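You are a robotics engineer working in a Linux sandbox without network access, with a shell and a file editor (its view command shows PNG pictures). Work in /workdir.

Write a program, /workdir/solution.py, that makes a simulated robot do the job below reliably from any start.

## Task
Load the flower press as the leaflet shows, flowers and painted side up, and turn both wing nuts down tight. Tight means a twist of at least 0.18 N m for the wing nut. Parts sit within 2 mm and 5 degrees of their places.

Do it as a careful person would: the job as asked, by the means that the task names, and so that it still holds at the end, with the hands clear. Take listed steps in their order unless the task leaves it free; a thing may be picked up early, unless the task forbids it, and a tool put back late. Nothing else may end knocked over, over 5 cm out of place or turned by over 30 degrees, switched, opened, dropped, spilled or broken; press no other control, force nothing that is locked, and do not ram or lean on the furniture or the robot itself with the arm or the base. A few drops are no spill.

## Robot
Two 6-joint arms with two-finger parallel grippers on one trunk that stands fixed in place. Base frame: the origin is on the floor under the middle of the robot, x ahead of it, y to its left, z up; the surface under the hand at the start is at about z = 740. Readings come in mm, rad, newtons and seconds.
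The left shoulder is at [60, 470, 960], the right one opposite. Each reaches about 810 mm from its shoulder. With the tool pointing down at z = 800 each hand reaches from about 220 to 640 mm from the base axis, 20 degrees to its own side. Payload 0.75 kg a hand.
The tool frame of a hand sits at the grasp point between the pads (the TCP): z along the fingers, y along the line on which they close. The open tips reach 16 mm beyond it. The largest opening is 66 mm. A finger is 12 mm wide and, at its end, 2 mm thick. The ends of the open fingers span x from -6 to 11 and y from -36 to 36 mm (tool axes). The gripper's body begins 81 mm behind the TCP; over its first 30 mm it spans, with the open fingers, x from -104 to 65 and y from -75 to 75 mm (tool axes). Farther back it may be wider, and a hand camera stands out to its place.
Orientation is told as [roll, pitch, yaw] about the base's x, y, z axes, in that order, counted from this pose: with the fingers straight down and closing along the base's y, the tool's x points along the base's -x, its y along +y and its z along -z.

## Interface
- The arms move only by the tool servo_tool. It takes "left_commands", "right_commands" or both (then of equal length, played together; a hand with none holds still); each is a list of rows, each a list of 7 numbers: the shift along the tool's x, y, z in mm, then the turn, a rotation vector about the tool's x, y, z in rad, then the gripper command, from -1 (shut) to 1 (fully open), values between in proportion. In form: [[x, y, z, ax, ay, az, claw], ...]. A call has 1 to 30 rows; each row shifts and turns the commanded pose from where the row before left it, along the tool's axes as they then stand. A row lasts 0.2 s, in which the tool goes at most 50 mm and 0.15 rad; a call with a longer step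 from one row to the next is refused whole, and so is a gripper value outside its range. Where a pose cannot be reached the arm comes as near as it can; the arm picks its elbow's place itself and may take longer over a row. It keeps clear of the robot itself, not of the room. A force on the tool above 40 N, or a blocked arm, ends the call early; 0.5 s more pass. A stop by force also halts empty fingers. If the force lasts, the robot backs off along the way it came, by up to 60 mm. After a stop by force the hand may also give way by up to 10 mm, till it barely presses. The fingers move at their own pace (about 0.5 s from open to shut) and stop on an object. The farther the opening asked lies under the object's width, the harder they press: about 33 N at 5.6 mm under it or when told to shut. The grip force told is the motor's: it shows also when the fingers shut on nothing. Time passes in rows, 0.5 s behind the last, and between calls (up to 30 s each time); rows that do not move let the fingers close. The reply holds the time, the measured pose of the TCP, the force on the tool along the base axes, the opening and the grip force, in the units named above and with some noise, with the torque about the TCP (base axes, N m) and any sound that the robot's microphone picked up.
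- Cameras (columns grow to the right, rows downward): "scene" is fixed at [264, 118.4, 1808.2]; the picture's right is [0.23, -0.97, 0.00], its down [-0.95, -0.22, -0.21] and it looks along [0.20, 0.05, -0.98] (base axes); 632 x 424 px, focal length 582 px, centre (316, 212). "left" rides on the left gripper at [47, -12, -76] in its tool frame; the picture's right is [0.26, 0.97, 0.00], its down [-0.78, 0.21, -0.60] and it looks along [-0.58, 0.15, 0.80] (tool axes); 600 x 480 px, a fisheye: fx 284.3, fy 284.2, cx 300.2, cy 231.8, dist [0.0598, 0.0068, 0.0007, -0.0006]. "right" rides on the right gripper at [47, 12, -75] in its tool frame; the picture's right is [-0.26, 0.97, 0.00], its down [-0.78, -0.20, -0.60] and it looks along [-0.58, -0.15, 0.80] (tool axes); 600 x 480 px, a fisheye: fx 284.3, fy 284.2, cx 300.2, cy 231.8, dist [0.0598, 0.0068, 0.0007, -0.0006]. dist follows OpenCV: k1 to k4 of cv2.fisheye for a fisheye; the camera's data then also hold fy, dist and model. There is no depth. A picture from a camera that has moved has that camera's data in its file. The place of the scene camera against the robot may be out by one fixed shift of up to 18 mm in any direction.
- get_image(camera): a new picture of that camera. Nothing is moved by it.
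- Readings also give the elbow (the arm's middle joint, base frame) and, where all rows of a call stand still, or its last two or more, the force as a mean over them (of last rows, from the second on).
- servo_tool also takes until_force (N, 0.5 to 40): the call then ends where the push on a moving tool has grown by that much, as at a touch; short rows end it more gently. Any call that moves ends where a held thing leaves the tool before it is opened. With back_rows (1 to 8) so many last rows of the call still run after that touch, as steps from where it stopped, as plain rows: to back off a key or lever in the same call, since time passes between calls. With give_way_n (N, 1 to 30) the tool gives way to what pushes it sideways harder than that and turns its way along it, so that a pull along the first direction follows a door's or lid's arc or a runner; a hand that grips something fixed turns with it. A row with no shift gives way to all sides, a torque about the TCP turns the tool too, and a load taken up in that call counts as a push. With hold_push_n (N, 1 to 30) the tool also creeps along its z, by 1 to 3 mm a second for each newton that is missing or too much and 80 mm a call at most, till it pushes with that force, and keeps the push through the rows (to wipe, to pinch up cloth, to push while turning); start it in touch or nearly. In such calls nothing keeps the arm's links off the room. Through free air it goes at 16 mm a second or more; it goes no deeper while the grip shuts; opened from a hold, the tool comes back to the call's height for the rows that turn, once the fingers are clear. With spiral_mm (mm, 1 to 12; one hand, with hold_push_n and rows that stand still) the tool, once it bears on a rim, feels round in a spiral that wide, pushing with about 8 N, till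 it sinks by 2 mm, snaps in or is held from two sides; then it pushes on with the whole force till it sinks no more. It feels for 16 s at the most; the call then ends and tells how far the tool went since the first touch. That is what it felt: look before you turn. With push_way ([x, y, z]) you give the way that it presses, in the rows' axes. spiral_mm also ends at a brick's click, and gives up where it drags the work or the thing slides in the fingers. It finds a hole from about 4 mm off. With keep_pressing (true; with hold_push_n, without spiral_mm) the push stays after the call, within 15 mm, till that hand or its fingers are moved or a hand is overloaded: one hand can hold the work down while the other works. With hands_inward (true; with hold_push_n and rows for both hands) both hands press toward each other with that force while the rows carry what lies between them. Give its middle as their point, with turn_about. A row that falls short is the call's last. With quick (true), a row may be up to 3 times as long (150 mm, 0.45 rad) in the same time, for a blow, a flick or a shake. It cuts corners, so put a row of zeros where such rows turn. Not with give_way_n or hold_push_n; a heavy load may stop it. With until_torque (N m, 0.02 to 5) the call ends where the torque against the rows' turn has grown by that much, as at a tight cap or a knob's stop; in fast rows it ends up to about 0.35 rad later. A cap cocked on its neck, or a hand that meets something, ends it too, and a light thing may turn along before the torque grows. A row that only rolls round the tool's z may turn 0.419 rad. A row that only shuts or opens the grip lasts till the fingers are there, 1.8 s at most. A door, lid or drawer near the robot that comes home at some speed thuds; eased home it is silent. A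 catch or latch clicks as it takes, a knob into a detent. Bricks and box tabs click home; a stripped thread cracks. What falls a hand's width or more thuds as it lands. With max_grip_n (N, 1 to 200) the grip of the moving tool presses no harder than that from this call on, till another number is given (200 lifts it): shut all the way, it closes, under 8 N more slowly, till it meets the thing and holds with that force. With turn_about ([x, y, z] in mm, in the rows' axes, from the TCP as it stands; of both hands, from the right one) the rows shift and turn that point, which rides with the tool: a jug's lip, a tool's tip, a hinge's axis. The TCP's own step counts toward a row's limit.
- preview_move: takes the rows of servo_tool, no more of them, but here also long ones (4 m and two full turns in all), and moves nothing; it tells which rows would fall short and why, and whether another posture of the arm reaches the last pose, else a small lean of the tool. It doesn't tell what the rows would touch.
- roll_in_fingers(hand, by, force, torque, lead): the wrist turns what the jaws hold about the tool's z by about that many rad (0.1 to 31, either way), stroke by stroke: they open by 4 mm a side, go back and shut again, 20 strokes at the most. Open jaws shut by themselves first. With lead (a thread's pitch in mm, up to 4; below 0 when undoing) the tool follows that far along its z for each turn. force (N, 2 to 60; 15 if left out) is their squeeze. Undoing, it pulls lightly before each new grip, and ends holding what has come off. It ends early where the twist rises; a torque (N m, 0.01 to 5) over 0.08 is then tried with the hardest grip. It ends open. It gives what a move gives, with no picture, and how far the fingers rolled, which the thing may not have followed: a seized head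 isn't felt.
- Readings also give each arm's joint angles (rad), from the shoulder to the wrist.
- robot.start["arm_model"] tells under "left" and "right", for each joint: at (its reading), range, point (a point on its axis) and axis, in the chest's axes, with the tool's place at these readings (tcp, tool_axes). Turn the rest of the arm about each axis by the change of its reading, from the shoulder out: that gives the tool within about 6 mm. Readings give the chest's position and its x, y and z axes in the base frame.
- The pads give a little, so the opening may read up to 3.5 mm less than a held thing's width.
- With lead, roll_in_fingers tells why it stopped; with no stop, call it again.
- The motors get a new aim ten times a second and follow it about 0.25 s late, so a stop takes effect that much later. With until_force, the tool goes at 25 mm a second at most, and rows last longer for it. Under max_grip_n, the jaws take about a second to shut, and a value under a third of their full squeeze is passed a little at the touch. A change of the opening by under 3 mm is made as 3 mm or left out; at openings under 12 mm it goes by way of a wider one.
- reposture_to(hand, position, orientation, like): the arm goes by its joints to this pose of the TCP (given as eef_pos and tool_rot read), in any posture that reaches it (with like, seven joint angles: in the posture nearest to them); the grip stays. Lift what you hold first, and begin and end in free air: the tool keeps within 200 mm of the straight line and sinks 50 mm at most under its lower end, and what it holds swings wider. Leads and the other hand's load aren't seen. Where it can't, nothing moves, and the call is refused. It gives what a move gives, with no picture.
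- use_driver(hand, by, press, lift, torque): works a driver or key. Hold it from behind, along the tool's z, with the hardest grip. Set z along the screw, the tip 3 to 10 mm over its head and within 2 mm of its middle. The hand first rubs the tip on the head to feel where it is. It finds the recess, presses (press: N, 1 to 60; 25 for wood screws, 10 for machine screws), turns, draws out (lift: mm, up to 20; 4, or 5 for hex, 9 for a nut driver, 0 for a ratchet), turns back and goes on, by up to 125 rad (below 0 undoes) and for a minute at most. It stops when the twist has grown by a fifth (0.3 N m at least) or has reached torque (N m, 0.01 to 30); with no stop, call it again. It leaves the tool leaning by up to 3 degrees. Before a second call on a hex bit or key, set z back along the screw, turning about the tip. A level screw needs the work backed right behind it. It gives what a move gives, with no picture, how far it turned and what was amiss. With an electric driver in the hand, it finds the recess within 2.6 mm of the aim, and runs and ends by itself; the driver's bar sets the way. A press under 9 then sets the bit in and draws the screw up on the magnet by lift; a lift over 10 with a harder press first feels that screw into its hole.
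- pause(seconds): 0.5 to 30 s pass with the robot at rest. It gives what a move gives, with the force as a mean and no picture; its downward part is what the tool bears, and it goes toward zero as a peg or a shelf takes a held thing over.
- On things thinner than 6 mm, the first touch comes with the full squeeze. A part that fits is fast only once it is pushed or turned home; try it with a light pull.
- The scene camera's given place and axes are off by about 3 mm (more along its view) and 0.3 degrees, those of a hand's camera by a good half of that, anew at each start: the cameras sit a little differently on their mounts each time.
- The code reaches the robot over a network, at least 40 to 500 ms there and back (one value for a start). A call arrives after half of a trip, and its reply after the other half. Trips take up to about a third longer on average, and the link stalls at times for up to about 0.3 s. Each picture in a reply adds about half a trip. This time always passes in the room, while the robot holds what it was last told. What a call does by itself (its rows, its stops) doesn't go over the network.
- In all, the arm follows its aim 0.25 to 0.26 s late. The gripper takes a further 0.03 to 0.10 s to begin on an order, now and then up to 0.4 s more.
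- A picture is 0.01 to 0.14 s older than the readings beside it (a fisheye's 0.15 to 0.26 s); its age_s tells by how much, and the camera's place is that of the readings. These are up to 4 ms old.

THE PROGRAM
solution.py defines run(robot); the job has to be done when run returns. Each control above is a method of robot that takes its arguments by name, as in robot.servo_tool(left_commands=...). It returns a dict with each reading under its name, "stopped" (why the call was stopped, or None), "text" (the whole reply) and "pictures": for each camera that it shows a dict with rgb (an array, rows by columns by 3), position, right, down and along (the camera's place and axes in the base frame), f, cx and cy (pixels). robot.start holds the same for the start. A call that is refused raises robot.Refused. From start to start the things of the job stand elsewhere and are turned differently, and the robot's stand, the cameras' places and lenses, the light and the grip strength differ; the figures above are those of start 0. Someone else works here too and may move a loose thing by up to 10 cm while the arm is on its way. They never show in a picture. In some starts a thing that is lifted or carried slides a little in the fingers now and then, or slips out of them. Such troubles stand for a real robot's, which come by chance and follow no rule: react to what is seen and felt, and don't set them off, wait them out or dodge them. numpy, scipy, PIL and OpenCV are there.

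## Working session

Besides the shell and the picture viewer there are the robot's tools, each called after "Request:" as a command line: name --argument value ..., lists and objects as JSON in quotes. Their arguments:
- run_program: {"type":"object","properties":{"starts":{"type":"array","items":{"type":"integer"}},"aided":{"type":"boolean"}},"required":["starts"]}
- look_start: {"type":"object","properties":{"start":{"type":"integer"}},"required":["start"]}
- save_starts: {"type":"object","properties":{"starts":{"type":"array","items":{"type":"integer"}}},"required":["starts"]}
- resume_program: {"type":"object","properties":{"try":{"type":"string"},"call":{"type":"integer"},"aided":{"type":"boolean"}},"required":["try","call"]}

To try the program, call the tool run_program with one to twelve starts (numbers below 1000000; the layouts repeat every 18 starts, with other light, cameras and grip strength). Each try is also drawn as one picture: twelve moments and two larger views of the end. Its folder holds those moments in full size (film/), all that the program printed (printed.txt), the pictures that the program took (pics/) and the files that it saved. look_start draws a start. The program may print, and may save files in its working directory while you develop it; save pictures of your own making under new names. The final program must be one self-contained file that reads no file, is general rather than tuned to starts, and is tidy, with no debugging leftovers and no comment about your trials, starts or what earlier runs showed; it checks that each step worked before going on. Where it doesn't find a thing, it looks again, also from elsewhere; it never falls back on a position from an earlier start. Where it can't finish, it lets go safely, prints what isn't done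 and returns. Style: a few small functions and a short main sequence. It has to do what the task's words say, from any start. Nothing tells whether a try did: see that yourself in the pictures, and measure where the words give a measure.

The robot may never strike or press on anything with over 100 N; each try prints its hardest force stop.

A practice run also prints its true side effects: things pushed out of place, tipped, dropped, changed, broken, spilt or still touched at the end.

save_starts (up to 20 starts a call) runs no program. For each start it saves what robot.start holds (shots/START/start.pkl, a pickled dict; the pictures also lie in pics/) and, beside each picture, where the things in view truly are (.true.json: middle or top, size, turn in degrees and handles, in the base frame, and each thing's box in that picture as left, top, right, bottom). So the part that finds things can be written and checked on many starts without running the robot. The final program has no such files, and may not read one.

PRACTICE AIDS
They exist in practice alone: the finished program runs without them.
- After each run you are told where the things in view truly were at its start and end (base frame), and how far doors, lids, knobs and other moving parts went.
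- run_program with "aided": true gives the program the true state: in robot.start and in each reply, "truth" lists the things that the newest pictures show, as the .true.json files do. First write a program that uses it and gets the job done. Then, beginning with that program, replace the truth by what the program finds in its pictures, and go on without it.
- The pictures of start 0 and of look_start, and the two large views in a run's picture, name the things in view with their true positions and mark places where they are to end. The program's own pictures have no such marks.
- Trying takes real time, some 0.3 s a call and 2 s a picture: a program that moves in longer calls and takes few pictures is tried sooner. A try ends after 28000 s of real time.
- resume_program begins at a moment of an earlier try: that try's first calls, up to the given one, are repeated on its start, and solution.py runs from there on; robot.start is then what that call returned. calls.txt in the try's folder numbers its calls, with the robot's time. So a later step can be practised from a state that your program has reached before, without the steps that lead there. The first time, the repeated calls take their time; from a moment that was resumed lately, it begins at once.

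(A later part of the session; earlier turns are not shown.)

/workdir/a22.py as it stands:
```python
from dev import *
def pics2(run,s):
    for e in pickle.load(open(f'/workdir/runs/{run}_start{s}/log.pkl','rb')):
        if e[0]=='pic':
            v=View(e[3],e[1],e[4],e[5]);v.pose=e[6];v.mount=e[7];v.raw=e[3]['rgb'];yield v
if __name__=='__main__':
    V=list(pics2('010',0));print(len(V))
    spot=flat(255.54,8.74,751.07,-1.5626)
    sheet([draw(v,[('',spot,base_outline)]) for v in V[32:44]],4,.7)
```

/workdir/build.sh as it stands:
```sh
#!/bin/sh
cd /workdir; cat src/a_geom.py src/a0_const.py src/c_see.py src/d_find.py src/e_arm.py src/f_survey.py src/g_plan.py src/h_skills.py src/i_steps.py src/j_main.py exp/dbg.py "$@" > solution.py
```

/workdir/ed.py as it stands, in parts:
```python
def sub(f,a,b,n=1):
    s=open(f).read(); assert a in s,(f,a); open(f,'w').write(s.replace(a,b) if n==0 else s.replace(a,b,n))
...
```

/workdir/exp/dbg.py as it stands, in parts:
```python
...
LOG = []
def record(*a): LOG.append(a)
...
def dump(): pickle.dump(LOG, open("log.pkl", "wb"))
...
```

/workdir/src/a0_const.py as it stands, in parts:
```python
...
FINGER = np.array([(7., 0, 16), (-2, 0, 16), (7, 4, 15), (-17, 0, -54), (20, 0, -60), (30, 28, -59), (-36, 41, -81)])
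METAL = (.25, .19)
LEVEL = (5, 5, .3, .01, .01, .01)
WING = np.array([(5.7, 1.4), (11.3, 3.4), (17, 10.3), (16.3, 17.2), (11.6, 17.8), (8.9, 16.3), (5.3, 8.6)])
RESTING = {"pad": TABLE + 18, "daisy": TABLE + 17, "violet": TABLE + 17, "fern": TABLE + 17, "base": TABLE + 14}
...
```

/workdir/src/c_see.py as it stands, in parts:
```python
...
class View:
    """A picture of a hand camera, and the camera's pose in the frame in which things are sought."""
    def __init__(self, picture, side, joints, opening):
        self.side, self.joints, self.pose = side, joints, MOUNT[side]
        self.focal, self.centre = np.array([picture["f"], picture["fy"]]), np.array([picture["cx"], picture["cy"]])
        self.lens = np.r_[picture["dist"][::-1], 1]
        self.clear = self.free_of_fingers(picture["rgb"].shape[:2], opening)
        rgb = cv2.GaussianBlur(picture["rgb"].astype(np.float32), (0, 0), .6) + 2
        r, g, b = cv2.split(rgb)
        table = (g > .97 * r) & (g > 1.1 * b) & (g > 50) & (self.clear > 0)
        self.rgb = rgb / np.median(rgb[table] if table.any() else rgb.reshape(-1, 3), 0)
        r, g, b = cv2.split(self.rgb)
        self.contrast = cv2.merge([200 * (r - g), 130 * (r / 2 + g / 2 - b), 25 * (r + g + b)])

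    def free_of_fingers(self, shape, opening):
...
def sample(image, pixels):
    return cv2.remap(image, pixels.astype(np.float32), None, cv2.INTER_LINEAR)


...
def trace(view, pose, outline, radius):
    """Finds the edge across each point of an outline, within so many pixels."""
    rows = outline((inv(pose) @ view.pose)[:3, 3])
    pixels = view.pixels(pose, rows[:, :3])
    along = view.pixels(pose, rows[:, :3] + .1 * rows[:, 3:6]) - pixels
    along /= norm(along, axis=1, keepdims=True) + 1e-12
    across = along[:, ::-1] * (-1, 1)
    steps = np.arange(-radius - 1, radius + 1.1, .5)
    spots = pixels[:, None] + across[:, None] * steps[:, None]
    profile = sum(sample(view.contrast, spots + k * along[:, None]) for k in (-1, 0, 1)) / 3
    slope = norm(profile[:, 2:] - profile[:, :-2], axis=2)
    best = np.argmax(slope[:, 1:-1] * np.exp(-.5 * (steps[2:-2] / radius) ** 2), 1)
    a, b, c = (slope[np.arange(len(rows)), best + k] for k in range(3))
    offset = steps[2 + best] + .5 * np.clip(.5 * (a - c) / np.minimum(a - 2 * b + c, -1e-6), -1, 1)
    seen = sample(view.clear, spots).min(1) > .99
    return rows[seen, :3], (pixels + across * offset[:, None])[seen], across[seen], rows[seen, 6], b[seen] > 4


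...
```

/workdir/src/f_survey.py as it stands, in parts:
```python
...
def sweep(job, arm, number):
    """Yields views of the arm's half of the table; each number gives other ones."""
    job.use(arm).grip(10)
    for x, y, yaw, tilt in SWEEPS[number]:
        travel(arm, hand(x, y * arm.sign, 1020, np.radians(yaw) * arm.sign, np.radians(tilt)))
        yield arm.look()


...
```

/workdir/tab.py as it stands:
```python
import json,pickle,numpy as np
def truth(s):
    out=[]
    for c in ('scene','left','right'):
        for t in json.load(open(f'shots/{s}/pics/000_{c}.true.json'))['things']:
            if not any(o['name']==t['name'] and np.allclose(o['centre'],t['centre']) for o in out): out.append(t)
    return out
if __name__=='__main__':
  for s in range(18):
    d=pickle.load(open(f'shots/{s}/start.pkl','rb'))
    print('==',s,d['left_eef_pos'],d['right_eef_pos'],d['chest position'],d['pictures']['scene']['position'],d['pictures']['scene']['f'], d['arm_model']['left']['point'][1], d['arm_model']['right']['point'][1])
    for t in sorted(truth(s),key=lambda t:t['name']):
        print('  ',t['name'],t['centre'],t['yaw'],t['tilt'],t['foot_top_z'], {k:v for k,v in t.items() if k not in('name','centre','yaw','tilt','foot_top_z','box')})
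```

```bash
cd /workdir && cat src/f_survey.py src/g_plan.py
```

```text
# ---------------------------------------------------------------- the survey

def hand(x, y, z, yaw=0., tilt=0.):
    """Tool pose; yaw is where its camera looks, and a negative tilt points the fingers that way too."""
    return flat(x, y, z, yaw) @ DOWN @ turn("y", tilt)


def bearing(arm, point):
    return np.arctan2(*(point[:2] - SHOULDER[arm.side][:2])[::-1])


class Job:
    """Both arms, and what is known of the table."""

    def __init__(self, robot):
        rig = Rig(robot)
        self.arms = [Arm(rig, "left"), Arm(rig, "right")]
        self.things, self.busy, self.table = [], list(self.arms), Table()
        self.site, self.layers, self.washers, self.strokes = None, [], [], {}

    def use(self, arm):
        """Parks the other arm at its side of the table."""
        for other in self.busy:
            if other is not arm:
                rise(other, 880)
                other.move(hand(330, 470 * other.sign, 980))
        self.busy = [arm]
        return arm

    def wanted(self):
        """The kinds of the things that should lie on the table."""
        return ["base", *LAYERS[len(self.layers):], *["washer"] * (2 - len(self.washers)), *["nut"] * (2 - len(self.strokes))]

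    @property
    def press(self):
        return must(next(iter(self.all("base")), None), "the base")

    def stack(self):
        return sum(THICKNESS[kind] for kind in self.layers)

    def all(self, kind):
        return [thing for thing in self.things if thing.kind == kind]


def aloft(arm, pose, height=CLEAR):
    """A pose raised to a height, and drawn toward the shoulder as far as that takes."""
    inward = flat(0, 0, 0, bearing(arm, pose[:3, 3]))[:3, 0] * -1
    for back in range(0, 200, 5):
        raised = shift(*back * inward + (0, 0, max(height - pose[2, 3], 0))) @ pose
        if arm.solve(raised)[2] > BEND + .25:
            break
    return raised


def rise(arm, height=CLEAR):
    if arm.pose()[2, 3] < height - 8:
        return arm.move(aloft(arm, arm.pose(), height), straight=True, pace=.6)


def travel(arm, goal, height=CLEAR):
    """Goes to a pose over the top of all that is on the table."""
    stopped = rise(arm, height) or arm.move(aloft(arm, goal, height))
    if stopped or goal[2, 3] < height and arm.move(goal, straight=True, pace=.6):
        raise Trouble("the arm was stopped on its way")


SWEEPS = ([(420, y, -90, tilt) for y, tilt in ((120, -20), (110, 0), (210, 0), (330, 0), (460, 0), (590, 0), (700, 0))],
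          [(x, y, 0, 0) for x, y in ((270, 560), (400, 560), (540, 500), (520, 260), (400, 140), (270, 120))],
          [(x, y, -70, tilt) for x, y, tilt in ((330, 60, -10), (330, 200, 0), (520, 180, -15), (560, 280, 0), (560, 400, 0), (500, 530, 0), (400, 660, 0))])


def sweep(job, arm, number):
    """Yields views of the arm's half of the table; each number gives other ones."""
    job.use(arm).grip(10)
    for x, y, yaw, tilt in SWEEPS[number]:
        travel(arm, hand(x, y * arm.sign, 1020, np.radians(yaw) * arm.sign, np.radians(tilt)))
        yield arm.look()


def circle(job, arm, point):
    """Yields near views of a point, with the hand turned and tilted in many ways."""
    job.use(arm)
    for yaw, tilt, distance in ((-1.5, 0, 110), (-.8, -.4, 130), (0, -.1, 110), (.8, .3, 140), (1.5, -.3, 110), (2.4, .5, 90)):
        for back in np.linspace(0, .5, 11):
            aim = point + back * (SHOULDER[arm.side] - point) * (1, 1, 0)
            M = hand(*aim, bearing(arm, point) + arm.sign * yaw, tilt) @ shift(z=-distance)
            if arm.reaches(M):
                arm.move(M)
                yield arm.look()
                break


def take_stock(job, views=()):
    """Lists the things on the table and maps it, looking from more places while some are missing."""
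    views, found, done = list(views), [], 0
    for number in range(len(SWEEPS)):
        if number or not views:
            views += [view for arm in job.arms for view in sweep(job, arm, number)]
        for view in views[done:]:
            plates = [plate for plate in find_plates(view) if plate.kind != "base"]
            found += [thing for thing in find_press(view, job.stack()) + plates + find_washers(view) + find_nuts(view) if thing.pose[0, 3] < 775]
        done = len(views)
        wanted, job.things = job.wanted(), []
        for thing in sorted(found, key=lambda thing: (thing.kind != "base", -thing.matched)):
            if thing.kind in wanted and all(norm((thing.pose - other.pose)[:2, 3]) > 25 for other in job.all(thing.kind) + job.all("base")):
                wanted.remove(thing.kind)
                job.things.append(thing)
        note("groups", wanted, [(t.kind, round(t.matched, 2), *t.pose[:3, 3].round().tolist()) for t in job.things])
        if not wanted:
            break
    job.table = Table(views)


def look_at(job, arm, point, distance=80):
    """A view of a point from above, from as near as the arm gets."""
    poses = (hand(*point, bearing(arm, point) + yaw, tilt) @ shift(15, 0, -distance - back)
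             for back in (0, 50, 100, 150) for tilt in (0, -.3, -.6, -.8) for yaw in (0, .6, -.6, 1.2, -1.2))
    travel(job.use(arm), next((pose for pose in poses if arm.reaches(pose)), arm.pose()), TABLE + 130)
    return arm.look()


def study(arm, view):
    """Keeps a view's plates for calibrate, and gives them."""
    plates = [plate for plate in find_plates(view) if plate.kind in RESTING]
    for plate in plates:
        arm.remember(view, plate)
    return plates


def survey(job):
    """Calibrates both arms on the plates and lists the things on the table."""
    views, plates = [], []
    for arm in job.arms:
        for view in sweep(job, arm, 0):
            views.append((arm, view))
            plates += study(arm, view)
        near = [plate.pose[:3, 3] for plate in plates if plate.kind != "base" and (plate.pose[1, 3] - 80) * arm.sign > 0]
        for view in circle(job, arm, np.mean(near, 0)):
            study(arm, view)
        calibrate([arm])
    middle = min(plates, key=lambda plate: abs(plate.pose[1, 3]) + plate.pose[0, 3]).pose[:3, 3]
    for arm in job.arms[::-1]:
        views.append((arm, look_at(job, arm, middle, 140)))
        study(*views[-1])
    calibrate(job.arms)
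    take_stock(job, [arm.posed(view) for arm, view in views])


# ---------------------------------------------------------------- planning

class Table:
    """A map of where the table is bare."""

    def __init__(self, views=()):
        self.points = grid(400, 800, CELL) + (550, 0, TABLE + 5)
        self.bare = self.points[..., 0] < 230
        for view in views:
            tint, _, seen = view.colours(np.eye(4), self.points)
            near = norm(self.points - view.pose[:3, 3], axis=2) < 2 * (view.pose[2, 3] - TABLE)
            self.bare |= seen & near & (norm(tint, axis=2) < .17)

    def cells(self, points):
        return (points[..., :2] - self.points[0, 0, :2]) / CELL

    def heights(self, things, gone=()):
        """Height of the top of whatever stands on each cell."""
        heights = np.where(self.bare, TABLE, TABLE + 19).astype(np.float32)
        for thing in [*gone, *(thing for thing in things if thing not in gone)]:
            corners = place(thing.pose, BOUNDS[thing.kind])
            outline = cv2.convexHull(np.round(self.cells(corners)).astype(np.int32))
            cv2.fillConvexPoly(heights, outline, TABLE if thing in gone else corners[:, 2].max())
        return heights

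    def under(self, heights, points):
        return sample(heights, self.cells(points)[None])[0]


def block(half_x, half_y, low, high):
    return np.array([(*corner, z) for corner in box(half_x, half_y) for z in (low, high)])


BOUNDS = {kind: block(87, 29, -thickness, 0) for kind, thickness in THICKNESS.items()}
BOUNDS.update(base=block(89, 31, -14, BOLT_LENGTH), washer=block(9, 9, -2, 0), nut=block(9, 19, -2, 19))
BODY = np.array([(x, y, z) for xs, half, z in (((-22, 0, 22), 78, -70), ((40, 58), 22, -68), ((66,), 22, -80), ((-104, -90, -75, -60), 35, -86))
                 for x in xs for y in np.linspace(-half, half, half // 7 + 1)])


def fingers(opening):
    return np.array([(x, side * (opening / 2 + y), z) for z, (left, right), thick in
                     ((16, (-2.5, 7.5), 2), (8, (-5, 10), 5), (0, (-8, 12), 7), (-20, (-16, 16), 14), (-55, (-32, 32), 24))
                     for x in np.linspace(left, right, 3) for y in (0, thick) for side in (1, -1)])


class Grasp:
    """A way to hold a thing: the tool's pose in the thing's frame, the width held, and how little it is liked."""

    def __init__(self, point, width, cost, yaw=0, tilt=0, lean=0):
        yaw, tilt, lean = np.radians([yaw, tilt, lean])
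        self.pose = flat(*point, yaw) @ DOWN @ turn("y", tilt) @ turn("x", lean) @ shift(*-PINCH)
        self.width, self.opening, self.cost = width, min(width + 12, 66), cost
        self.fingers = fingers(self.opening)


def grasps(thing):
    if thing.kind == "base":
        return [Grasp((bolt, 0, 30), 6, (tilt / 25) ** 2, yaw, -tilt)
                for bolt in BOLTS for yaw in range(0, 360, 15) for tilt in (0, 15, 30, 42, 52)]
    if thing.kind == "washer":
        return [Grasp((0, 0, 0), 18, (tilt / 15) ** 2 + abs(yaw) / 10, flip + yaw, -tilt)
                for flip in (0, 180) for yaw in (0, 15, -15) for tilt in (0, 10, 20, 30)]
    if thing.kind == "nut":
        return ([Grasp((0, 0, 12), 34, 0, flip, tilt) for flip in (0, 180) for tilt in range(-140, 141, 5)]
                + [Grasp((0, 0, 6), 12, 4, yaw, 0, lean) for lean in (90, -90) for yaw in range(0, 360, 5)])
    z = -min(THICKNESS[thing.kind] / 2, 4)
    return [Grasp((-end * x, 0, z), 54, cost + (tilt / 15) ** 2 + abs(lean) / 2, 90 - 90 * end, -tilt, lean)
            for x, cost in ((28, 0), (14, .5), (60, 1)) for end in (1, -1) for tilt in (0, 10, 20, 28, 36, 44) for lean in (0, 8, -8)]


def strain(job, arm, pose, grasp, heights):
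    """How awkward a pose of the hand is; infinite where it is out of reach or its body meets something."""
    body, tips = place(pose, BODY), place(pose, grasp.fingers)
    if tips[:, 2].min() < TABLE or np.any(body[:, 2] < np.maximum(job.table.under(heights, body) + 6, TABLE + 13)) or not arm.reaches(pose):
        return np.inf
    q = arm.solve(pose)
    return (.03 * np.maximum(np.minimum(job.table.under(heights, tips), TABLE + 20) - tips[:, 2], 0).sum() + max(abs(q[5]) - 2, 0) * 3
            + max(BEND + .8 - q[2], 0) * 2 + (1 - abs(pose[2, 2])))


def swings_clear(arm, thing, grasp, goal):
    """Whether a load stays off the robot's body and above the things on the table on its way to a goal."""
    start, end = (arm.solve(aloft(arm, pose @ grasp.pose)) for pose in (thing.pose, goal))
    way = np.vstack([place(arm.tool(q) @ inv(grasp.pose), BOUNDS[thing.kind]) for q in np.linspace(start, end, 9)])
    return way[:, 0].min() > TRUNK and way[:, 2].min() > TABLE + 45


def plan(job, things, goals, choices=grasps):
    """The best arm, thing, grasp and goal; goals gives pairs of a cost and a pose for a thing."""
    best, least = None, np.inf
    for thing in things:
        heights, picks = job.table.heights(job.things, [thing]), []
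        for grasp in choices(thing):
            lift = max(TABLE + 1.5 - place(thing.pose @ grasp.pose, grasp.fingers)[:, 2].min(), 0)
            grasp.pose = inv(thing.pose) @ shift(z=lift) @ thing.pose @ grasp.pose
            picks += [(grasp.cost + .2 * lift + strain(job, arm, thing.pose @ grasp.pose, grasp, heights), arm, grasp)
                      for arm in job.arms if lift < 6]
        ends = sorted(goals(thing), key=lambda end: end[0])
        for cost, arm, grasp in sorted(picks, key=lambda pick: pick[0]):
            for extra, goal in ends:
                if cost + extra >= least - .05:
                    break
                total = cost + extra + strain(job, arm, goal @ grasp.pose, grasp, heights)
                if total < least and swings_clear(arm, thing, grasp, goal):
                    best, least = (arm, thing, grasp, goal), total
    note("plan", best and (best[0].side, best[1].kind, best[1].pose[:3, 3].round(), best[2].cost, round(least, 1), best[3][:3, 3].round()))
    return best


def room(job, gone, more=()):
    """A function that tells how far points of the table are from anything that stands on it."""
    bare = job.table.heights([*job.things, *more], gone) <= TABLE
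    distance = cv2.distanceTransform(cv2.medianBlur(bare.astype(np.uint8), 3), cv2.DIST_L2, 5) * CELL
    return lambda points: job.table.under(distance, np.array(points))


def end_hold(arm, press):
    """A pose in which an arm holds the loaded press by the end on its side, leaning outward; None if there is none."""
    end = np.sign(press[1, 0]) * arm.sign
    poses = (press @ Grasp((75 * end, 0, STACK - 3), 54, 0, 90 + 90 * end, -tilt).pose for tilt in (45, 49, 42))
    return next((pose for pose in poses if arm.reaches(pose)), None)


def work_places(job, gone):
    """Poses for the base, with their costs: on bare table, and where both arms reach both bolts."""
    distance, places = room(job, gone), []
    for x in range(257, 400, 8):
        for y in range(-90, 91, 15):
            for yaw in (0, -.15, .15, -.3, .3):
                pose = flat(x, y, RESTING["base"], np.pi / 2 + yaw)
                bolts = place(pose, [(bolt, 0, 0) for bolt in BOLTS])
                far = np.array([[norm((bolt - shoulder)[:2]) for bolt in bolts] for shoulder in SHOULDER.values()])
                gap = distance(place(pose, grid(85, 27, 9).reshape(-1, 3))).min()
                if gap > 8 and bolts[:, 0].min() > 254 and far[(0, 1), (1, 0)].max() < 565:
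                    places.append((max(40 - gap, 0) / 8 + np.maximum(far - 585, 0).sum() / 20 + abs(x - 273) / 100 + abs(y) / 100 + abs(yaw), pose))
    places.sort(key=lambda place: place[0])
    return [(cost, pose) for cost, pose in places[:60] if all(end_hold(arm, shift(-8) @ pose) is not None for arm in job.arms)][:6]


def nut_places(job, nut, upright, arms):
    """Poses on bare table, out of the press's way and near one of some arms, in which a nut may be put down."""
    distance = room(job, [nut], [Thing("base", job.site)])
    spots = grid(90, 345, 15).reshape(-1, 3) + (370, 0, TABLE)
    far = np.min([norm((spots - SHOULDER[arm.side])[:, :2], axis=1) for arm in arms], 0)
    costs = np.maximum(90 - distance(spots), 0) / 15 + norm(spots - nut.pose[:3, 3], axis=1) / 400 + np.maximum(far - 480, 0) / 40
    chosen = []
    for i in np.argsort(costs):
        if len(chosen) < 8 and far[i] < 575 and distance(spots[i:i + 1]) > 30 and all(norm(spots[i] - spots[j]) > 70 for j in chosen):
            chosen.append(i)
    if upright:
        stances = [(lean ** 2 * 12, shift(z=7 * abs(np.sin(lean))) @ turn("y", lean)) for lean in (0, -.2, .2, -.4, .4, -.55, .55)]
    else:
        stances = [(0, shift(-9, 0, 7) @ turn("y", np.pi / 2))]
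    return [(costs[i] + cost, flat(*spots[i], yaw) @ stance) for i in chosen for yaw in np.radians(np.arange(0, 360, 45)) for cost, stance in stances]
```

```bash
cd /workdir && cat src/h_skills.py src/i_steps.py src/j_main.py
```

```text
# ---------------------------------------------------------------- handling things

DIP = np.eye(6)[1]


def slack(thing):
    """How far a thing that lies in view may be from where it is thought to be."""
    if thing.kind == "washer":
        return 5, 5, .5, .02, .02, .01
    if thing.kind == "nut":
        return (5, 5, .5, .01, .01, .3) if thing.pose[2, 2] > .7 else (.5, 5, 5, .3, .02, .1)
    return 10, 10, 3, .04, .04, .1


def refit(view, thing, span=0):
    """Measures a thing anew, seeking it within span mm of its place."""
    starts = [shift(x, y) @ thing.pose for x in {-span, 0, span} for y in {-span, 0, span}]
    radii = (4, 3, 2, 2) if thing.kind in ("nut", "washer") else (10, 6, 3, 2, 2)
    pose, _, matched = max((fit([view], start, OUTLINES[thing.kind], slack(thing), radii) for start in starts), key=lambda found: found[2])
    note("refit", thing.kind, untwist(inv(thing.pose) @ pose) * (1, 1, 1, 1e3, 1e3, 1e3), round(matched, 2))
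    record("fit", thing.kind, pose)
    if matched < .4:
        raise Trouble(f"the {thing.kind} is not where it was")
    thing.pose = pose


def in_hand(arm):
    """Measures how the load sits in the fingers."""
    view, kind = arm.look(), arm.load.kind
    pinch = shift(*PINCH)
    slips = [np.eye(4)] + [pinch @ turn("y", tilt) @ inv(pinch) for tilt in (.1, -.1)] + [shift(z=z) for z in (2, -2)]
    spread = (2, 2, 2, .15, .15, .05) if kind in THICKNESS else (.7, .7, .1, .02, .02, .02)
    pose, _, matched = best_fit(view, [arm.pose() @ slip @ arm.held for slip in slips[:5 if kind in THICKNESS else 1]], OUTLINES[kind], spread, (6, 4, 3, 2, 2))
    note("in hand", kind, untwist(inv(arm.pose()) @ pose @ inv(arm.held)) * (1, 1, 1, 1e3, 1e3, 1e3), round(matched, 2), arm.read("width"), (inv(arm.pose()) @ pose)[:3, 3])
    record("fit", kind, pose)
    if matched < .35 or not arm.holds():
        raise Trouble(f"the {kind} is not in the fingers")
    arm.held = inv(arm.pose()) @ pose


def pick(job, arm, thing, grasp):
    job.use(arm).grip(grasp.opening)
    travel(arm, aloft(arm, thing.pose @ grasp.pose @ shift(z=-55), 0))
    for back, span, within in ((18, 4, 3), (0, 0, 1.2)):
        refit(arm.look(), thing, span)
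        if arm.settle(thing.pose @ grasp.pose @ shift(z=-back), within, straight=True, pace=.4):
            raise Trouble(f"the hand was stopped on its way to the {thing.kind}")
    arm.held = inv(arm.pose()) @ thing.pose
    note("at grasp", untwist(inv(thing.pose @ grasp.pose) @ arm.pose()) * (1, 1, 1, 1e3, 1e3, 1e3))
    arm.grip(0, FORCE[thing.kind])
    arm.load, arm.grasp = thing, grasp
    if not arm.holds():
        raise Trouble(f"the fingers missed the {thing.kind}")
    if rise(arm, arm.pose()[2, 3] + 30):
        raise Trouble(f"the {thing.kind} did not come up")
    in_hand(arm)


def release(arm):
    """Opens the fingers and draws them back."""
    arm.grip(arm.grasp.opening)
    arm.load = None
    arm.move(aloft(arm, arm.pose() @ shift(z=-50), 0), straight=True, pace=.5)


def set_down(arm, goal):
    thing = arm.load
    travel(arm, shift(z=25) @ goal @ inv(arm.held))
    in_hand(arm)
    arm.settle(shift(z=5) @ goal @ inv(arm.held), 2, straight=True, pace=.4)
    arm.move(shift(z=-.5) @ goal @ inv(arm.held), straight=True, pace=.15, touching=True)
    note("set down", untwist(inv(goal) @ arm.pose() @ arm.held) * (1, 1, 1, 1e3, 1e3, 1e3))
    release(arm)
    thing.pose = goal


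def carry(job, arm, thing, grasp, goal):
    """Moves a thing to another place on the table."""
    pick(job, arm, thing, grasp)
    job.table.bare |= job.table.heights([], [thing]) <= TABLE
    set_down(arm, goal)
    if thing.kind == "nut" and goal[2, 2] > .7:
        thing.pose = flat(*goal[:2, 3], TABLE, heading(goal))
    refit(look_at(job, arm, thing.pose[:3, 3]), thing, 4)


def measure_press(job, view, span=0, bolts=BOLTS):
    """Measures the press, and then its bolts alone."""
    pose, _, matched = best_fit(view, around(job.press.pose, span), press_outline(job.stack()), (5, 5, 1.5, .003, .003, .1), (10, 6, 4, 2, 2))
    fine, metal = pose, 0
    if bolts:
        fine, _, metal = fit([view], pose, bolts_outline(job.stack(), bolts), (.5, .5, .1, .001, .001, .007 * len(bolts) - .006), (3, 2, 2))
    note("press", untwist(inv(job.press.pose) @ pose) * (1, 1, 1, 1e3, 1e3, 1e3), untwist(inv(pose) @ fine) * (1, 1, 1, 1e3, 1e3, 1e3), round(matched, 2), round(metal, 2))
    record("fit", job.stack(), fine)
    if matched < .45:
        raise Trouble("the press is not where it was")
    job.press.pose = flat(*fine[:2, 3], RESTING["base"], heading(fine))
    return fine


def rehearse(job, arm, grasp, goal, bolts):
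    """Measures the bolts with the empty hand, from where it will bring them a part; goal is in the press's frame."""
    job.use(arm).grip(66)
    if len(bolts) == 1:
        measure_press(job, look_at(job, arm, job.press.pose[:3, 3] + (0, 0, job.stack())), 6)
    travel(arm, shift(z=6) @ job.press.pose @ goal @ grasp.pose)
    return measure_press(job, arm.look(), 6 * (len(bolts) - 1), bolts) @ goal


def line_up(arm, goal, holes):
    """Stops just above a pose, such that a dip of the shoulder alone takes the holes to their places."""
    targets = place(goal, holes)

    def miss(q):
        a, b = (place(arm.tool(q + dip * DIP), holes) for dip in (0, .01))
        return (a + (b - a) * (targets - a)[:, 2:] / (b - a)[:, 2:] - targets)[:, :2].ravel()

    arm.settle(arm.tool(arm.solve(goal) - .01 * DIP), 1.5, pace=.3)
    for attempt in range(20):
        q = arm.joints()
        error = miss(q)
        if abs(error).max() < .25 + .025 * attempt:
            break
        slopes = np.stack([miss(q + 1e-4 * e) - error for e in np.eye(6)[3:]], 1) / 1e-4
        q[3:] -= np.linalg.lstsq(slopes, error, rcond=.05)[0]
        arm.move(arm.tool(q))
    note("lined up", attempt, error, (place(arm.pose(), holes) - targets)[:, 2])


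def thread_on(arm, goal, holes, least=2.5):
    """Lowers the load's holes over the bolts' tips, which they meet at goal; tells whether they went on."""
    line_up(arm, goal @ inv(arm.held), place(arm.held, holes))
    arm.look()
    q = arm.joints()
    q[1] = arm.solve(goal @ inv(arm.held))[1] + .015
    arm.move(arm.tool(q), pace=.04, touching=True)
    in_hand(arm)
    sunk = (place(goal, holes) - place(arm.pose() @ arm.held, holes))[:, 2]
    note("SUNK", arm.load.kind, sunk, arm.read("contact_force"))
    return sunk.min() > least


def slide_down(arm, depth):
    """Lowers the load along the bolts and lets it go."""
    arm.move(shift(z=-depth) @ arm.pose(), straight=True, pace=.2, touching=True)
    in_hand(arm)
    release(arm)


def nut_on_bolt(job, arm, bolt):
    """Measures a wing nut that sits on its bolt."""
    view = arm.look()
    seat = measure_press(job, view, 4, ()) @ shift(bolt, 0, job.stack() + 1 + max(STROKES - job.strokes[bolt], 0) / 2)
    guesses = [seat @ turn("z", yaw) for yaw in np.arange(0, np.pi, .2)]
    pose, _, matched = best_fit(view, guesses, nut_outline, (1, 1, .5, .01, .01, .2), (5, 3, 2))
    note("nut", (inv(seat) @ pose)[:3, 3].round(1), "in tool", (inv(arm.pose()) @ pose)[:3, 3].round(1), round(heading(pose), 2), round(matched, 2), truth(arm))
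    record("fit", "nut", pose)
    if matched < .3:
        raise Trouble("the wing nut is not on its bolt")
    return pose


def steady(job, arm):
    """Holds the painted board by its end."""
    measure_press(job, look_at(job, arm, job.press.pose[:3, 3] + (0, 30 * arm.sign, STACK)), 6, ())
    goal = must(end_hold(arm, job.press.pose), "hold of the press")
    arm.grip(66)
    travel(arm, goal @ shift(z=-25))
    if arm.settle(goal, 1.5, straight=True, pace=.4) or abs(arm.grip(0, FORCE["board"]) - 54) > 3:
        raise Trouble("the fingers missed the board")
    arm.send([arm.aim + .015 * DIP] * 2)


def stroke(arm, step):
    """Pushes the wings round with the fingers' edges; tells whether the twist rose to that of a tight nut."""
    arm.grip(20)
    aim, careful, tight = arm.aim + .008 * DIP, 0, False
    while not tight and arm.aim[5] < (2.5 if careful > 0 else 2.1):
        stopped = arm.roll(aim, arm.aim[5] + .03 if careful > 0 else min(arm.aim[5] + 15 * step, 2.2), step, until_torque=.17)
        torque = arm.read("torque")[2]
        if stopped or torque > .25: status(arm, "roll")
        careful = 6 if stopped or torque > .3 else careful - 1
        tight = torque > TIGHT
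    arm.roll(aim, arm.joints()[5] - .3, .1)
    arm.grip(48)
    arm.roll(aim - .008 * DIP, -1.7, .4)
    return tight


# ---------------------------------------------------------------- the steps of the job

def stand_nuts(job):
    """Stands the wing nuts that can be reached on their hubs, out of the press's way."""
    for nut in [nut for nut in job.all("nut") for _ in range(3)]:
        chosen = nut.pose[2, 2] < .7 and (plan(job, [nut], lambda nut: nut_places(job, nut, True, job.arms))
                                          or plan(job, [nut], lambda nut: nut_places(job, nut, False, job.arms)))
        if chosen:
            carry(job, *chosen)


def clear_site(job):
    """Chooses where the press is to be loaded, and gets the wing nuts ready beside it."""
    job.site = must(next(iter(work_places(job, job.all("nut") + [job.press])), None), "the base to a bare place")[1]
    stand_nuts(job)


def bring_base(job):
    """Carries the base, by a bolt, to where both hands reach it well, and calibrates both arms on it."""
    def places(base):
        return [(cost + (1 - flip * pose[:3, 0] @ base.pose[:3, 0]) / 2, pose @ turn("z", np.arccos(flip)))
                for cost, pose in work_places(job, [base]) for flip in (1, -1)]

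    chosen = must(plan(job, [job.press], places), "the base")
    carry(job, *chosen)
    job.site = job.press.pose
    for arm in sorted(job.arms, key=lambda arm: arm is not chosen[0]):
        arm.sightings = [sighting for sighting in arm.sightings if sighting[0] != "base"]
        study(arm, look_at(job, arm, job.press.pose[:3, 3], 130))
    calibrate(job.arms)


def add_layer(job, kind):
    thickness = THICKNESS[kind]
    top = job.stack() + thickness + (2 if kind == "board" else 5)
    arm, plate, grasp, goal = must(plan(job, job.all(kind), lambda plate: [
        (0, job.press.pose @ flat(0, 0, top, flip)) for flip in (0, np.pi)]), f"the {kind}")
    on_tips = shift(z=BOLT_LENGTH - .5 + thickness - top) @ inv(job.press.pose) @ goal
    goal = rehearse(job, arm, grasp, on_tips, BOLTS)
    pick(job, arm, plate, grasp)
    holes = [(bolt, 0, -thickness) for bolt in BOLTS]
    for _ in range(2):
        travel(arm, shift(z=12) @ goal @ inv(arm.held))
        in_hand(arm)
        if thread_on(arm, goal, holes):
            slide_down(arm, (arm.pose() @ arm.held)[2, 3] - RESTING["base"] - top)
            job.things.remove(plate)
            job.layers.append(kind)
            measure_press(job, arm.look())
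            return
    raise Trouble(f"the {kind} did not go over the bolts")


def add_washer(job, bolt):
    top = job.stack() + 7
    arm, washer, grasp, goal = must(plan(job, job.all("washer"), lambda washer: [
        (0, job.press.pose @ flat(bolt, 0, top, yaw)) for yaw in np.radians(np.arange(0, 360, 15))]), "a washer")
    goal = rehearse(job, arm, grasp, shift(z=BOLT_LENGTH + 1.5 - top) @ inv(job.press.pose) @ goal, [bolt])
    pick(job, arm, washer, grasp)
    travel(arm, shift(z=12) @ goal @ inv(arm.held))
    in_hand(arm)
    if not thread_on(arm, goal, [(0, 0, -2)]):
        raise Trouble("the washer did not go over its bolt")
    slide_down(arm, (arm.pose() @ arm.held)[2, 3] - RESTING["base"] - top)
    job.things.remove(washer)
    job.washers.append(bolt)
    measure_press(job, arm.look(), 0, [bolt])


def nut_to_bolt(job, bolt):
    """A plan to bring a standing wing nut to a bolt with the hand upright."""
    holds = [Grasp((PINCH[0] * side, 0, 12), 34, 0, 90 + 90 * side) for side in (1, -1)]
    goals = [(0, job.press.pose @ flat(bolt, 0, BOLT_LENGTH, yaw)) for yaw in np.radians(np.arange(0, 360, 30))]
    return plan(job, job.all("nut"), lambda nut: goals, lambda nut: holds)


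def sides(job, bolt):
    """The arm on a bolt's side, and the other one."""
    return job.arms[::1 if job.press.pose[1, 0] * bolt > 0 else -1]


def start_nut(job, bolt):
    """Sets a wing nut on a bolt and turns it on, held by its wings' tips and pressed down."""
    stand_nuts(job)
    if not nut_to_bolt(job, bolt):
        carry(job, *must(plan(job, job.all("nut"), lambda nut: nut_places(job, nut, True, sides(job, bolt)[:1])), "a wing nut"))
    arm, nut, grasp, goal = must(nut_to_bolt(job, bolt), "a wing nut")
    goal = goal @ turn("z", arm.solve(goal @ grasp.pose)[5] + 2.4)
    goal = rehearse(job, arm, grasp, inv(job.press.pose) @ goal, [bolt])
    pick(job, arm, nut, grasp)
    travel(arm, shift(z=12) @ goal @ inv(arm.held))
    in_hand(arm)
    if not thread_on(arm, goal, [(0, 0, 0)], 1):
        raise Trouble("the wing nut did not go onto its bolt")
    q = arm.joints()
    arm.roll(q + sag(q) + .025 * DIP, 2.5, .1)
    status(arm, "started")
    arm.send([arm.joints() + sag(arm.joints())] * 2)
    release(arm)
    job.things.remove(nut)
    job.strokes[bolt] = 0
    nut_on_bolt(job, arm, bolt)


def tighten(job, bolt):
    """Turns a wing nut down with the hand on its side, while the other hand keeps the press from turning along."""
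    arm, other = sides(job, bolt)
    steady(job, other)
    job.busy = [arm, other]
    seat = place(job.press.pose, (bolt, 0, job.stack() + 2))
    arm.grip(48)
    travel(arm, hand(*seat + (0, 0, 50), bearing(arm, seat) + 1.7))
    for _ in range(STROKES + 8):
        nut, left = nut_on_bolt(job, arm, bolt), STROKES - job.strokes[bolt]
        across = (hand(*nut[:2, 3], seat[2] + 20 + max(left / 2 - 3, 0), heading(nut) + quarter) for quarter in (-np.pi / 2, np.pi / 2))
        if arm.settle(min(across, key=lambda pose: abs(arm.solve(pose)[5] + 1.1)), 1.5, straight=True, pace=.6):
            raise Trouble("the hand was stopped on its way to the wing nut")
        job.strokes[bolt] += 1
        if stroke(arm, .14 if left > 3 else .04):
            note("TIGHT after", job.strokes[bolt])
            if left > 4:
                raise Trouble("the wing nut stuck before it was down")
            return let_go(job)
    raise Trouble("the wing nut did not come tight")


def let_go(job):
    """Puts back what a hand still holds, and lifts the hands clear."""
    for arm in job.busy:
        try:
            if arm.holds():
                set_down(arm, arm.load.pose)
        except Trouble:
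            pass
        arm.load = None
        arm.grip(min(arm.read("width") + 12, 66))
        rise(arm)


def attempt(job, step, *arguments):
    """Does a step; where it goes wrong, frees the hands, looks over the table anew and tries again."""
    for again in range(4):
        note("STEP", step.__name__, *arguments, "t", job.arms[0].rig.reply["time"], "call", job.arms[0].rig.calls)
        save(job)
        try:
            if again:
                take_stock(job)
            step(job, *arguments)
            return True
        except (Trouble, job.arms[0].rig.robot.Refused) as why:
            note("TROUBLE", why)
            print(f"Trouble: {why}.")
            let_go(job)
    return False


def main(robot):
    job = Job(robot)
    steps = [("look over the table", survey), ("stand the wing nuts up", clear_site), ("bring the base", bring_base)]
    steps += [(f"lay on the {kind}", add_layer, kind) for kind in LAYERS]
    steps += [("put on a washer", add_washer, bolt) for bolt in BOLTS]
    steps += [(name, step, bolt) for name, step in (("start a wing nut", start_nut), ("tighten a wing nut", tighten)) for bolt in BOLTS]
    while steps and attempt(job, *steps[0][1:]):
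        steps.pop(0)
    print("Not done: " + "; ".join(step[0] for step in steps) if steps else "The press is loaded and both wing nuts are tight.")
```

```bash
cd /workdir && cat exp/dbg.py exp/all.py a29.py ed.py show.py dev2.py
```

```text
import pickle
LOG = []
def record(*a): LOG.append(a)
def note(*a):
    LOG.append(("note", " ".join(map(str, a))))
    with open("notes.txt", "a") as f: print(*a, file=f)
def dump(): pickle.dump(LOG, open("log.pkl", "wb"))
def save(job):
    state = dict(things=[(t.kind, t.pose) for t in job.things], washers=list(job.washers), strokes=dict(job.strokes), bare=job.table.bare, layers=list(job.layers),
                 site=getattr(job, "site", None), busy=[a.side for a in job.busy], arms=[(a.errors, a.aim, a.claw, a.sightings) for a in job.arms])
    pickle.dump(state, open(f"state_{job.arms[0].rig.calls}.pkl", "wb"))
def restore(job, path):
    state = pickle.load(open(path, "rb"))
    job.things = [Thing(*t) for t in state["things"]]
    job.washers, job.strokes = state.get("washers", []), state.get("strokes", {})
    job.table.bare, job.layers, job.site = state["bare"], state["layers"], state["site"]
    job.busy = [a for a in job.arms if a.side in state["busy"]]
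    for a, (errors, aim, claw, sightings) in zip(job.arms, state["arms"]):
        a.adjust(errors); a.aim, a.claw, a.sightings = aim, claw, sightings
class Counting:
    def __init__(self, robot, rig): self.robot, self.rig, self.start = robot, rig, robot.start
    def __getattr__(self, name):
        if name == "Refused": return self.robot.Refused
        def call(**arguments):
            self.rig.calls += 1
            return getattr(self.robot, name)(**arguments)
        return call
_init = Rig.__init__
def _counting(self, robot): self.calls = 0; _init(self, Counting(robot, self))
Rig.__init__ = _counting
np.set_printoptions(precision=2, suppress=True, linewidth=200)
def run(robot):
    import traceback
    try: body(robot)
    except Exception: note(traceback.format_exc()); print("EXCEPTION, see notes")
    finally: dump()
def status(arm, tag):
    r = arm.rig.reply
    lag = (arm.aim - arm.joints() - sag(arm.joints())) * 1e3
    note("  ", tag, "t", r["time"], "lag", lag[[1, 5]].round(), "q5", arm.joints()[5].round(2), "Tz", arm.read("torque")[2], "w", arm.read("width"), arm.read("grip_force"),
         (r["stopped"] or "")[:70], [t for t in r["text"].split("\n") if not t.startswith(("time", "left", "right", "chest", "stopped"))] or "")
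def truth(arm):
    return [(t["centre"], t["yaw"]) for t in arm.rig.reply.get("truth", []) if "nut" in t["name"] and t["centre"][2] > 780 or "base" in t["name"]]


body = main
# offline plan check on true layouts
import time,sys
exec(open('/workdir/solution.py').read())
from tab import truth
from dev import NAMES
note=lambda *a:None
class FakeArm(Arm):
    def __init__(s,side): s.side=side;s.adjust(0*ERRORS)
def layout(s):
    job=Job.__new__(Job);job.arms=[FakeArm('left'),FakeArm('right')];job.table=Table();job.table.bare[:]=True;job.layers=[];job.things=[]
    for t in truth(s):
        k=NAMES.get(t['name']);x,y,_=t['centre'];yaw=np.radians(t['yaw']);top=t['foot_top_z'][1]
        def paint(M,hx,hy): 
            m=job.table.bare.astype(np.uint8);cv2.fillConvexPoly(m,np.round(job.table.cells(place(M,np.c_[box(hx,hy),[0]*4]))).astype(np.int32),0);job.table.bare=m>0
        if t['name']=='washer rest': paint(flat(x,y,0,yaw),39,20)
        elif t['name']=='drying rest':
            for o in(-45,45): paint(flat(x,y,0,yaw)@shift(y=o),t['size'][0]/2,5)
        elif k=='nut': job.things.append(Thing(k,flat(x,y,747,yaw+np.pi/2*int(sys.argv[1]))@shift(x=-9)@turn('y',np.pi/2)))
        elif k=='washer': job.things.append(Thing(k,flat(x,y,756,yaw-np.pi/2)))
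        else: job.things.append(Thing(k,flat(x,y,754 if k=='base' else 752 if k=='board' else top,yaw)))
    return job
def desc(c):
    a,t,g,goal=c;M=t.pose@g.pose;N=goal@g.pose
    return f'{t.kind}:{a.side[0]}{np.degrees(np.arccos(-M[2,2])):.0f}/{np.degrees(np.arccos(-N[2,2])):.0f}'
class Done(Exception): pass
def carry(job,*c):
    out.append(desc(c)+str(c[3][:2,3].round().astype(int)));t=c[1];job.table.bare|=job.table.heights([],[t])<=TABLE
    t.pose=flat(*c[3][:2,3],TABLE,heading(c[3])) if t.kind=='nut' and c[3][2,2]>.7 else c[3]
def rehearse(job,arm,grasp,goal,bolts): raise Done
def study(*a): pass
def look_at(*a): pass
def calibrate(*a): pass
_plan=plan
def plan(*a):
    global last
    last=_plan(*a);return last
if __name__=='__main__':
  for s in eval(sys.argv[2]):
    job=layout(s);t0=time.time();out=[]
    for a in job.arms: a.sightings=[]
    steps=[(clear_site,),(bring_base,),*[(add_layer,k) for k in LAYERS],*[(add_washer,b) for b in BOLTS],*[(start_nut,b) for b in BOLTS]]
    for st,*a in steps:
        try: st(job,*a)
        except Trouble as e: out.append(f'FAIL {st.__name__}')
        except Done:
            c=last;job.things.remove(c[1])
            if st is add_layer: job.layers.append(a[0])
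            if not desc(c).endswith('0/0') or desc(c)[-4].isdigit() or st is start_nut: out.append(desc(c))
    out.append('hold'+''.join('+-'[end_hold(a,job.press.pose) is None] for a in job.arms))
    print(s,*out,f'{time.time()-t0:.0f}s',flush=True)
def sub(f,a,b,n=1):
    s=open(f).read(); assert a in s,(f,a); open(f,'w').write(s.replace(a,b) if n==0 else s.replace(a,b,n))
def between(f,a,b,new):
    s=open(f).read();i=s.index(a);j=s.index(b,i) if b else len(s);open(f,'w').write(s[:i]+new+s[j:])
K,C,D,E,F,G,H,I,J=[f'/workdir/src/{x}.py' for x in('a0_const','c_see','d_find','e_arm','f_survey','g_plan','h_skills','i_steps','j_main')]
"""show.py RUN START 'note prefix' nth count [crop x0 y0 x1 y1 scale cols]: pictures (with the fits made on them) after the nth such note"""
from dev2 import *
def entries(run,s): return pickle.load(open(f'/workdir/runs/{run}_start{s}/log.pkl','rb'))
def shots(L,prefix,nth=0):
    i=[k for k,e in enumerate(L) if e[0]=='note' and e[1].startswith(prefix)][nth] if prefix else 0
    out=[]
    for e in L[i:]:
        if e[0]=='pic': out.append([e,[]])
        if e[0]=='fit' and out: out[-1][1].append(e[1:])
    return out
def view(e):
    v=View(e[3],e[1],e[4],e[5]);v.pose=e[6];v.mount=e[7];v.raw=e[3]['rgb'];v.tool=v.pose@inv(v.mount);return v
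def outline_of(k): return OUTLINES[k] if isinstance(k,str) else press_outline(k)
if __name__=='__main__':
    a=sys.argv;S=shots(entries(a[1],a[2]),a[3],int(a[4]))
    idx=eval(a[5]);idx=range(idx) if isinstance(idx,int) else idx
    x0,y0,x1,y1,sc,cols=[float(x) for x in a[6:]] or (0,0,600,480,.7,3)
    ims=[]
    for k in idx:
        e,F=S[k];im=draw(view(e),[('',p,outline_of(kk)) for kk,p in F],max(sc,1));z=max(sc,1)
        im=im[int(y0*z):int(y1*z),int(x0*z):int(x1*z)].copy();cv2.putText(im,str(k),(3,16),0,.6,(255,255,0),2);ims.append(im)
    sheet(ims,int(cols),min(sc,1))
from a22 import *
for f in('e_arm','f_survey','g_plan','h_skills','i_steps'): exec(open(f'/workdir/src/{f}.py').read())
def note(*a): print(*a)
def record(*a): pass
class FakeArm(Arm):
    def __init__(self,side):
        self.side,self.sign,self.sightings=side,1 if side=='left' else -1,[];self.adjust(0*ERRORS)
def calibrated(V):
    arms={s:FakeArm(s) for s in('left','right')}
    for v in V:
        a=arms[v.side];a.posed(v)
        for p in find_plates(v): a.remember(v,p)
    for a in arms.values(): calibrate([a])
    calibrate(list(arms.values()))
    return arms
def survey_views(run,s):
    V=[]
    for e in pickle.load(open(f'/workdir/runs/{run}_start{s}/log.pkl','rb')):
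        if e[0]=='note' and e[1].startswith('groups'): break
        if e[0]=='pic':
            v=View(e[3],e[1],e[4],e[5]);v.raw=e[3]['rgb'];V.append(v)
    return V
def stored(f):
    for k,L in pickle.load(open(f,'rb')).items():
        def gen(L=L):
            for side,q,raw,pose,focal,centre,lens,op in L:
                v=View(dict(f=focal[0],fy=focal[1],cx=centre[0],cy=centre[1],dist=list(lens[:4][::-1]),rgb=raw),side,q,op);v.pose,v.raw=pose,raw;yield v
        yield k,gen()
```

```bash
cd /workdir && sed -i "s/def __init__(s,side): s.side=side;s.adjust(0\*ERRORS)/def __init__(s,side): s.side=side;s.sign=1 if side=='left' else -1;s.adjust(0*ERRORS)/" a29.py && ./build.sh exp/all.py && (OMP_NUM_THREADS=1 python a29.py 1 'range(9)' > o1.txt 2>&1 & OMP_NUM_THREADS=1 python a29.py 1 'range(9,18)' > o2.txt 2>&1; wait; cat o1.txt o2.txt)
```

```text
0 nut:r40/39[ 355 -330] nut:l40/39[280 195] base:l15/15[265   0] daisy:r10/10 fern:l20/20 nut:r0/0 nut:l0/0 hold++ 1s
1 nut:l25/54[ 280 -180] nut:l40/39[280 180] base:r15/15[273   0] nut:l0/0 nut:r0/0 hold++ 1s
2 nut:r40/39[ 400 -135] nut:l15/52[ 280 -180] base:l15/15[273   0] daisy:r10/10 fern:r10/10 nut:r0/0 nut:r0/0 hold++ 1s
3 nut:l40/39[385 120] nut:l40/50[ 325 -180] base:l15/15[265   0] fern:r10/10 nut:l0/0 nut:r0/0 hold++ 1s
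4 nut:l40/50[ 400 -135] nut:l25/54[ 295 -180] base:r30/30[273   0] fern:r10/10 washer:l10/10 nut:r0/0 nut:r0/0 hold++ 1s
5 nut:l40/50[ 295 -180] nut:r50/40[ 310 -285] base:l0/0[273   0] nut:r0/0 nut:r0/0 hold++ 1s
6 nut:l40/50[ 385 -135] nut:r35/44[370 150] base:r42/42[281   0] fern:r10/10 washer:l10/10 nut:l0/0 nut:r0/0 hold++ 2s
7 nut:l45/45[ 391 -144] nut:r20/38[ 385 -150] nut:r40/39[ 280 -180] base:l0/0[273   0] daisy:r10/10 fern:r10/10 washer:l10/10 nut:r0/0 nut:r0/0 hold++ 2s
8 nut:l40/50[ 325 -180] nut:l25/42[310 180] base:r15/15[273   0] nut:l0/0 nut:r0/0 hold++ 1s
9 nut:l40/39[400 180] base:l0/0[265   0] nut:r40/40[ 406 -180] nut:r40/39[ 400 -180] nut:l0/0 nut:r0/0 hold++ 2s
10 nut:r10/10[ 271 -180] nut:r40/39[ 385 -105] nut:l25/54[ 280 -180] base:l0/0[273   0] daisy:r10/10 fern:r21/21 nut:r0/0 nut:r0/0 hold++ 2s
11 nut:l40/50[ 370 -150] nut:l50/50[ 280 -201] nut:r40/39[ 280 -210] base:l0/0[273   0] daisy:r10/10 fern:r20/20 nut:r0/0 nut:r0/0 hold++ 1s
12 nut:r40/50[295 180] nut:l25/54[ 400 -135] base:l30/30[281   0] fern:r20/20 board:r10/10 nut:l0/0 nut:r0/0 hold++ 2s
13 nut:l40/50[ 385 -135] nut:l40/39[310 180] base:l30/30[281   0] daisy:r10/10 fern:r10/10 washer:l10/10 nut:l0/0 nut:r0/0 hold++ 1s
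14 nut:l30/30[349 195] nut:l25/54[ 295 -180] base:l0/0[273   0] fern:l10/10 nut:l40/40[346 210] nut:l40/39[340 210] nut:l0/0 nut:r0/0 hold++ 2s
15 nut:l35/44[325 345] nut:l35/44[430 180] base:l0/0[265  30] nut:l0/0 nut:l0/0 hold++ 1s
16 nut:r25/42[ 325 -195] nut:r5/53[280 150] base:r15/15[273   0] nut:r0/0 nut:l0/0 hold++ 1s
17 nut:l40/39[310 225] base:l0/0[265  45] board:r10/10 washer:l10/10 nut:l50/40[460 225] nut:l0/0 nut:l0/0 hold++ 1s
```

```bash
cd /workdir && df -h . | tail -1 && du -sh runs && free -g | head -2 && ls runs/025_start8 | head -30 && ls runs/025_start8/pics | head
```

```text
/dev/vda        252G  3.4G   78G   5% /
1.8G	runs
               total        used        free      shared  buff/cache   available
Mem:               3           0           3           0           0           3
calls.txt
film
film.png
log.pkl
notes.txt
pics
printed.txt
solution.py
state_111.pkl
state_263.pkl
state_71.pkl
700_left.json
700_left.png
711_right.json
711_right.png
722_right.json
722_right.png
732_right.json
732_right.png
743_right.json
743_right.png
```

```bash
cd /workdir && python - <<'EOF'
from ed import *
sub(C,"""        r, g, b = cv2.split(self.rgb)
        self.contrast = cv2.merge([200 * (r - g), 130 * (r / 2 + g / 2 - b), 25 * (r + g + b)])
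""","")
sub(C,"sum(sample(view.contrast, spots + k * along[:, None]) for k in (-1, 0, 1)) / 3","sum(sample(view.rgb, spots + k * along[:, None]) for k in (-1, 0, 1)) @ CONTRAST.T / 3")
sub(K,"METAL = (.25, .19)\n","METAL = (.25, .19)\nCONTRAST = np.array([(200, -200, 0), (65, 65, -130), (25, 25, 25)], np.float32)\n")
sub('exp/dbg.py',"""def record(*a): LOG.append(a)
def note(*a):
    LOG.append(("note", " ".join(map(str, a))))
""","""def record(*a):
    if a[0] == "pic": a = a[:3] + ({**a[3], "rgb": cv2.imencode(".png", a[3]["rgb"])[1]},) + a[4:]
    with open("log.pks", "ab") as f: pickle.dump(a, f)
def note(*a):
    record("note", " ".join(map(str, a)))
""")
sub('exp/dbg.py','def dump(): pickle.dump(LOG, open("log.pkl", "wb"))\n','')
sub('exp/dbg.py','    finally: dump()\n','')
sub('exp/dbg.py','LOG = []\n','')
sub('exp/dbg.py',"            return getattr(self.robot, name)(**arguments)\n","""            reply = getattr(self.robot, name)(**arguments)
            if name == "get_image": record("truth", reply.get("truth"), self.rig.calls, reply.get("time"))
            return reply
""")
sub('show.py',"def entries(run,s): return pickle.load(open(f'/workdir/runs/{run}_start{s}/log.pkl','rb'))","""import os
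def entries(run,s):
    d=f'/workdir/runs/{run}_start{s}/'
    if os.path.exists(d+'log.pkl'): return pickle.load(open(d+'log.pkl','rb'))
    L=[];f=open(d+'log.pks','rb')
    while 1:
        try: L.append(pickle.load(f))
        except Exception: return L""")
sub('show.py',"    v=View(e[3],e[1],e[4],e[5]);v.pose=e[6];v.mount=e[7];v.raw=e[3]['rgb']","    p=e[3] if e[3]['rgb'].ndim==3 else {**e[3],'rgb':cv2.imdecode(e[3]['rgb'],1)}\n    v=View(p,e[1],e[4],e[5]);v.pose=e[6];v.mount=e[7];v.raw=p['rgb']")
sub('show.py',"        if e[0]=='pic': out.append([e,[]])","        if e[0]=='truth': T=e[1:]\n        if e[0]=='pic': out.append([e+(T,),[]])")
sub('show.py',"    out=[]\n","    out=[];T=None\n")
EOF
cat > exp/all2.py <<'EOF'


def extra(job):
    note("EXTRA")
    for arm in job.arms:
        for view in sweep(job, arm, 0): pass
    note("EXTRA end")
_bring = bring_base
def bring_base(job):
    _bring(job); extra(job)
_main = main
def body(robot):
    global Job
    _Job, jobs = Job, []
    def Job(robot): jobs.append(_Job(robot)); return jobs[0]
    _main(robot)
    note("END", jobs[0].arms[0].rig.reply["time"])
    extra(jobs[0])
EOF
grep -n "contrast" src/*.py dev*.py a22.py; ./build.sh exp/all2.py; cat a48.py | head -40
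```

```text
from dev2 import *
for (run,s),V in stored(sys.argv[1]):
    T=truth(s);R={}
    for v in V:
        for t in find_nuts(v)+find_washers(v):
            c=t.pose[:3,3]+(9*t.pose[:3,2] if t.kind=='nut' else 0)
            near=[i for i,x in enumerate(T) if NAMES.get(x['name'])==t.kind and norm(c[:2]-x['centre'][:2])<20]
            w=''
            if t.kind=='nut':
                ti,li,_=v.colours(t.pose, [[(0, y, z) for y in (-13, -11, 11, 13) for z in (8, 10, 12, 14)]]);w=np.median(ti[0],0)
                w=f'({w[0]:.2f},{w[1]:.2f})'
            R.setdefault((t.kind,near[0] if near else f'FALSE{(c[:2]//50*50).tolist()}'),[]).append(f'{t.matched:.2f}{w}')
    print(run,s)
    for k,x in R.items(): print('  ',k,' '.join(x[:7]),len(x))
```

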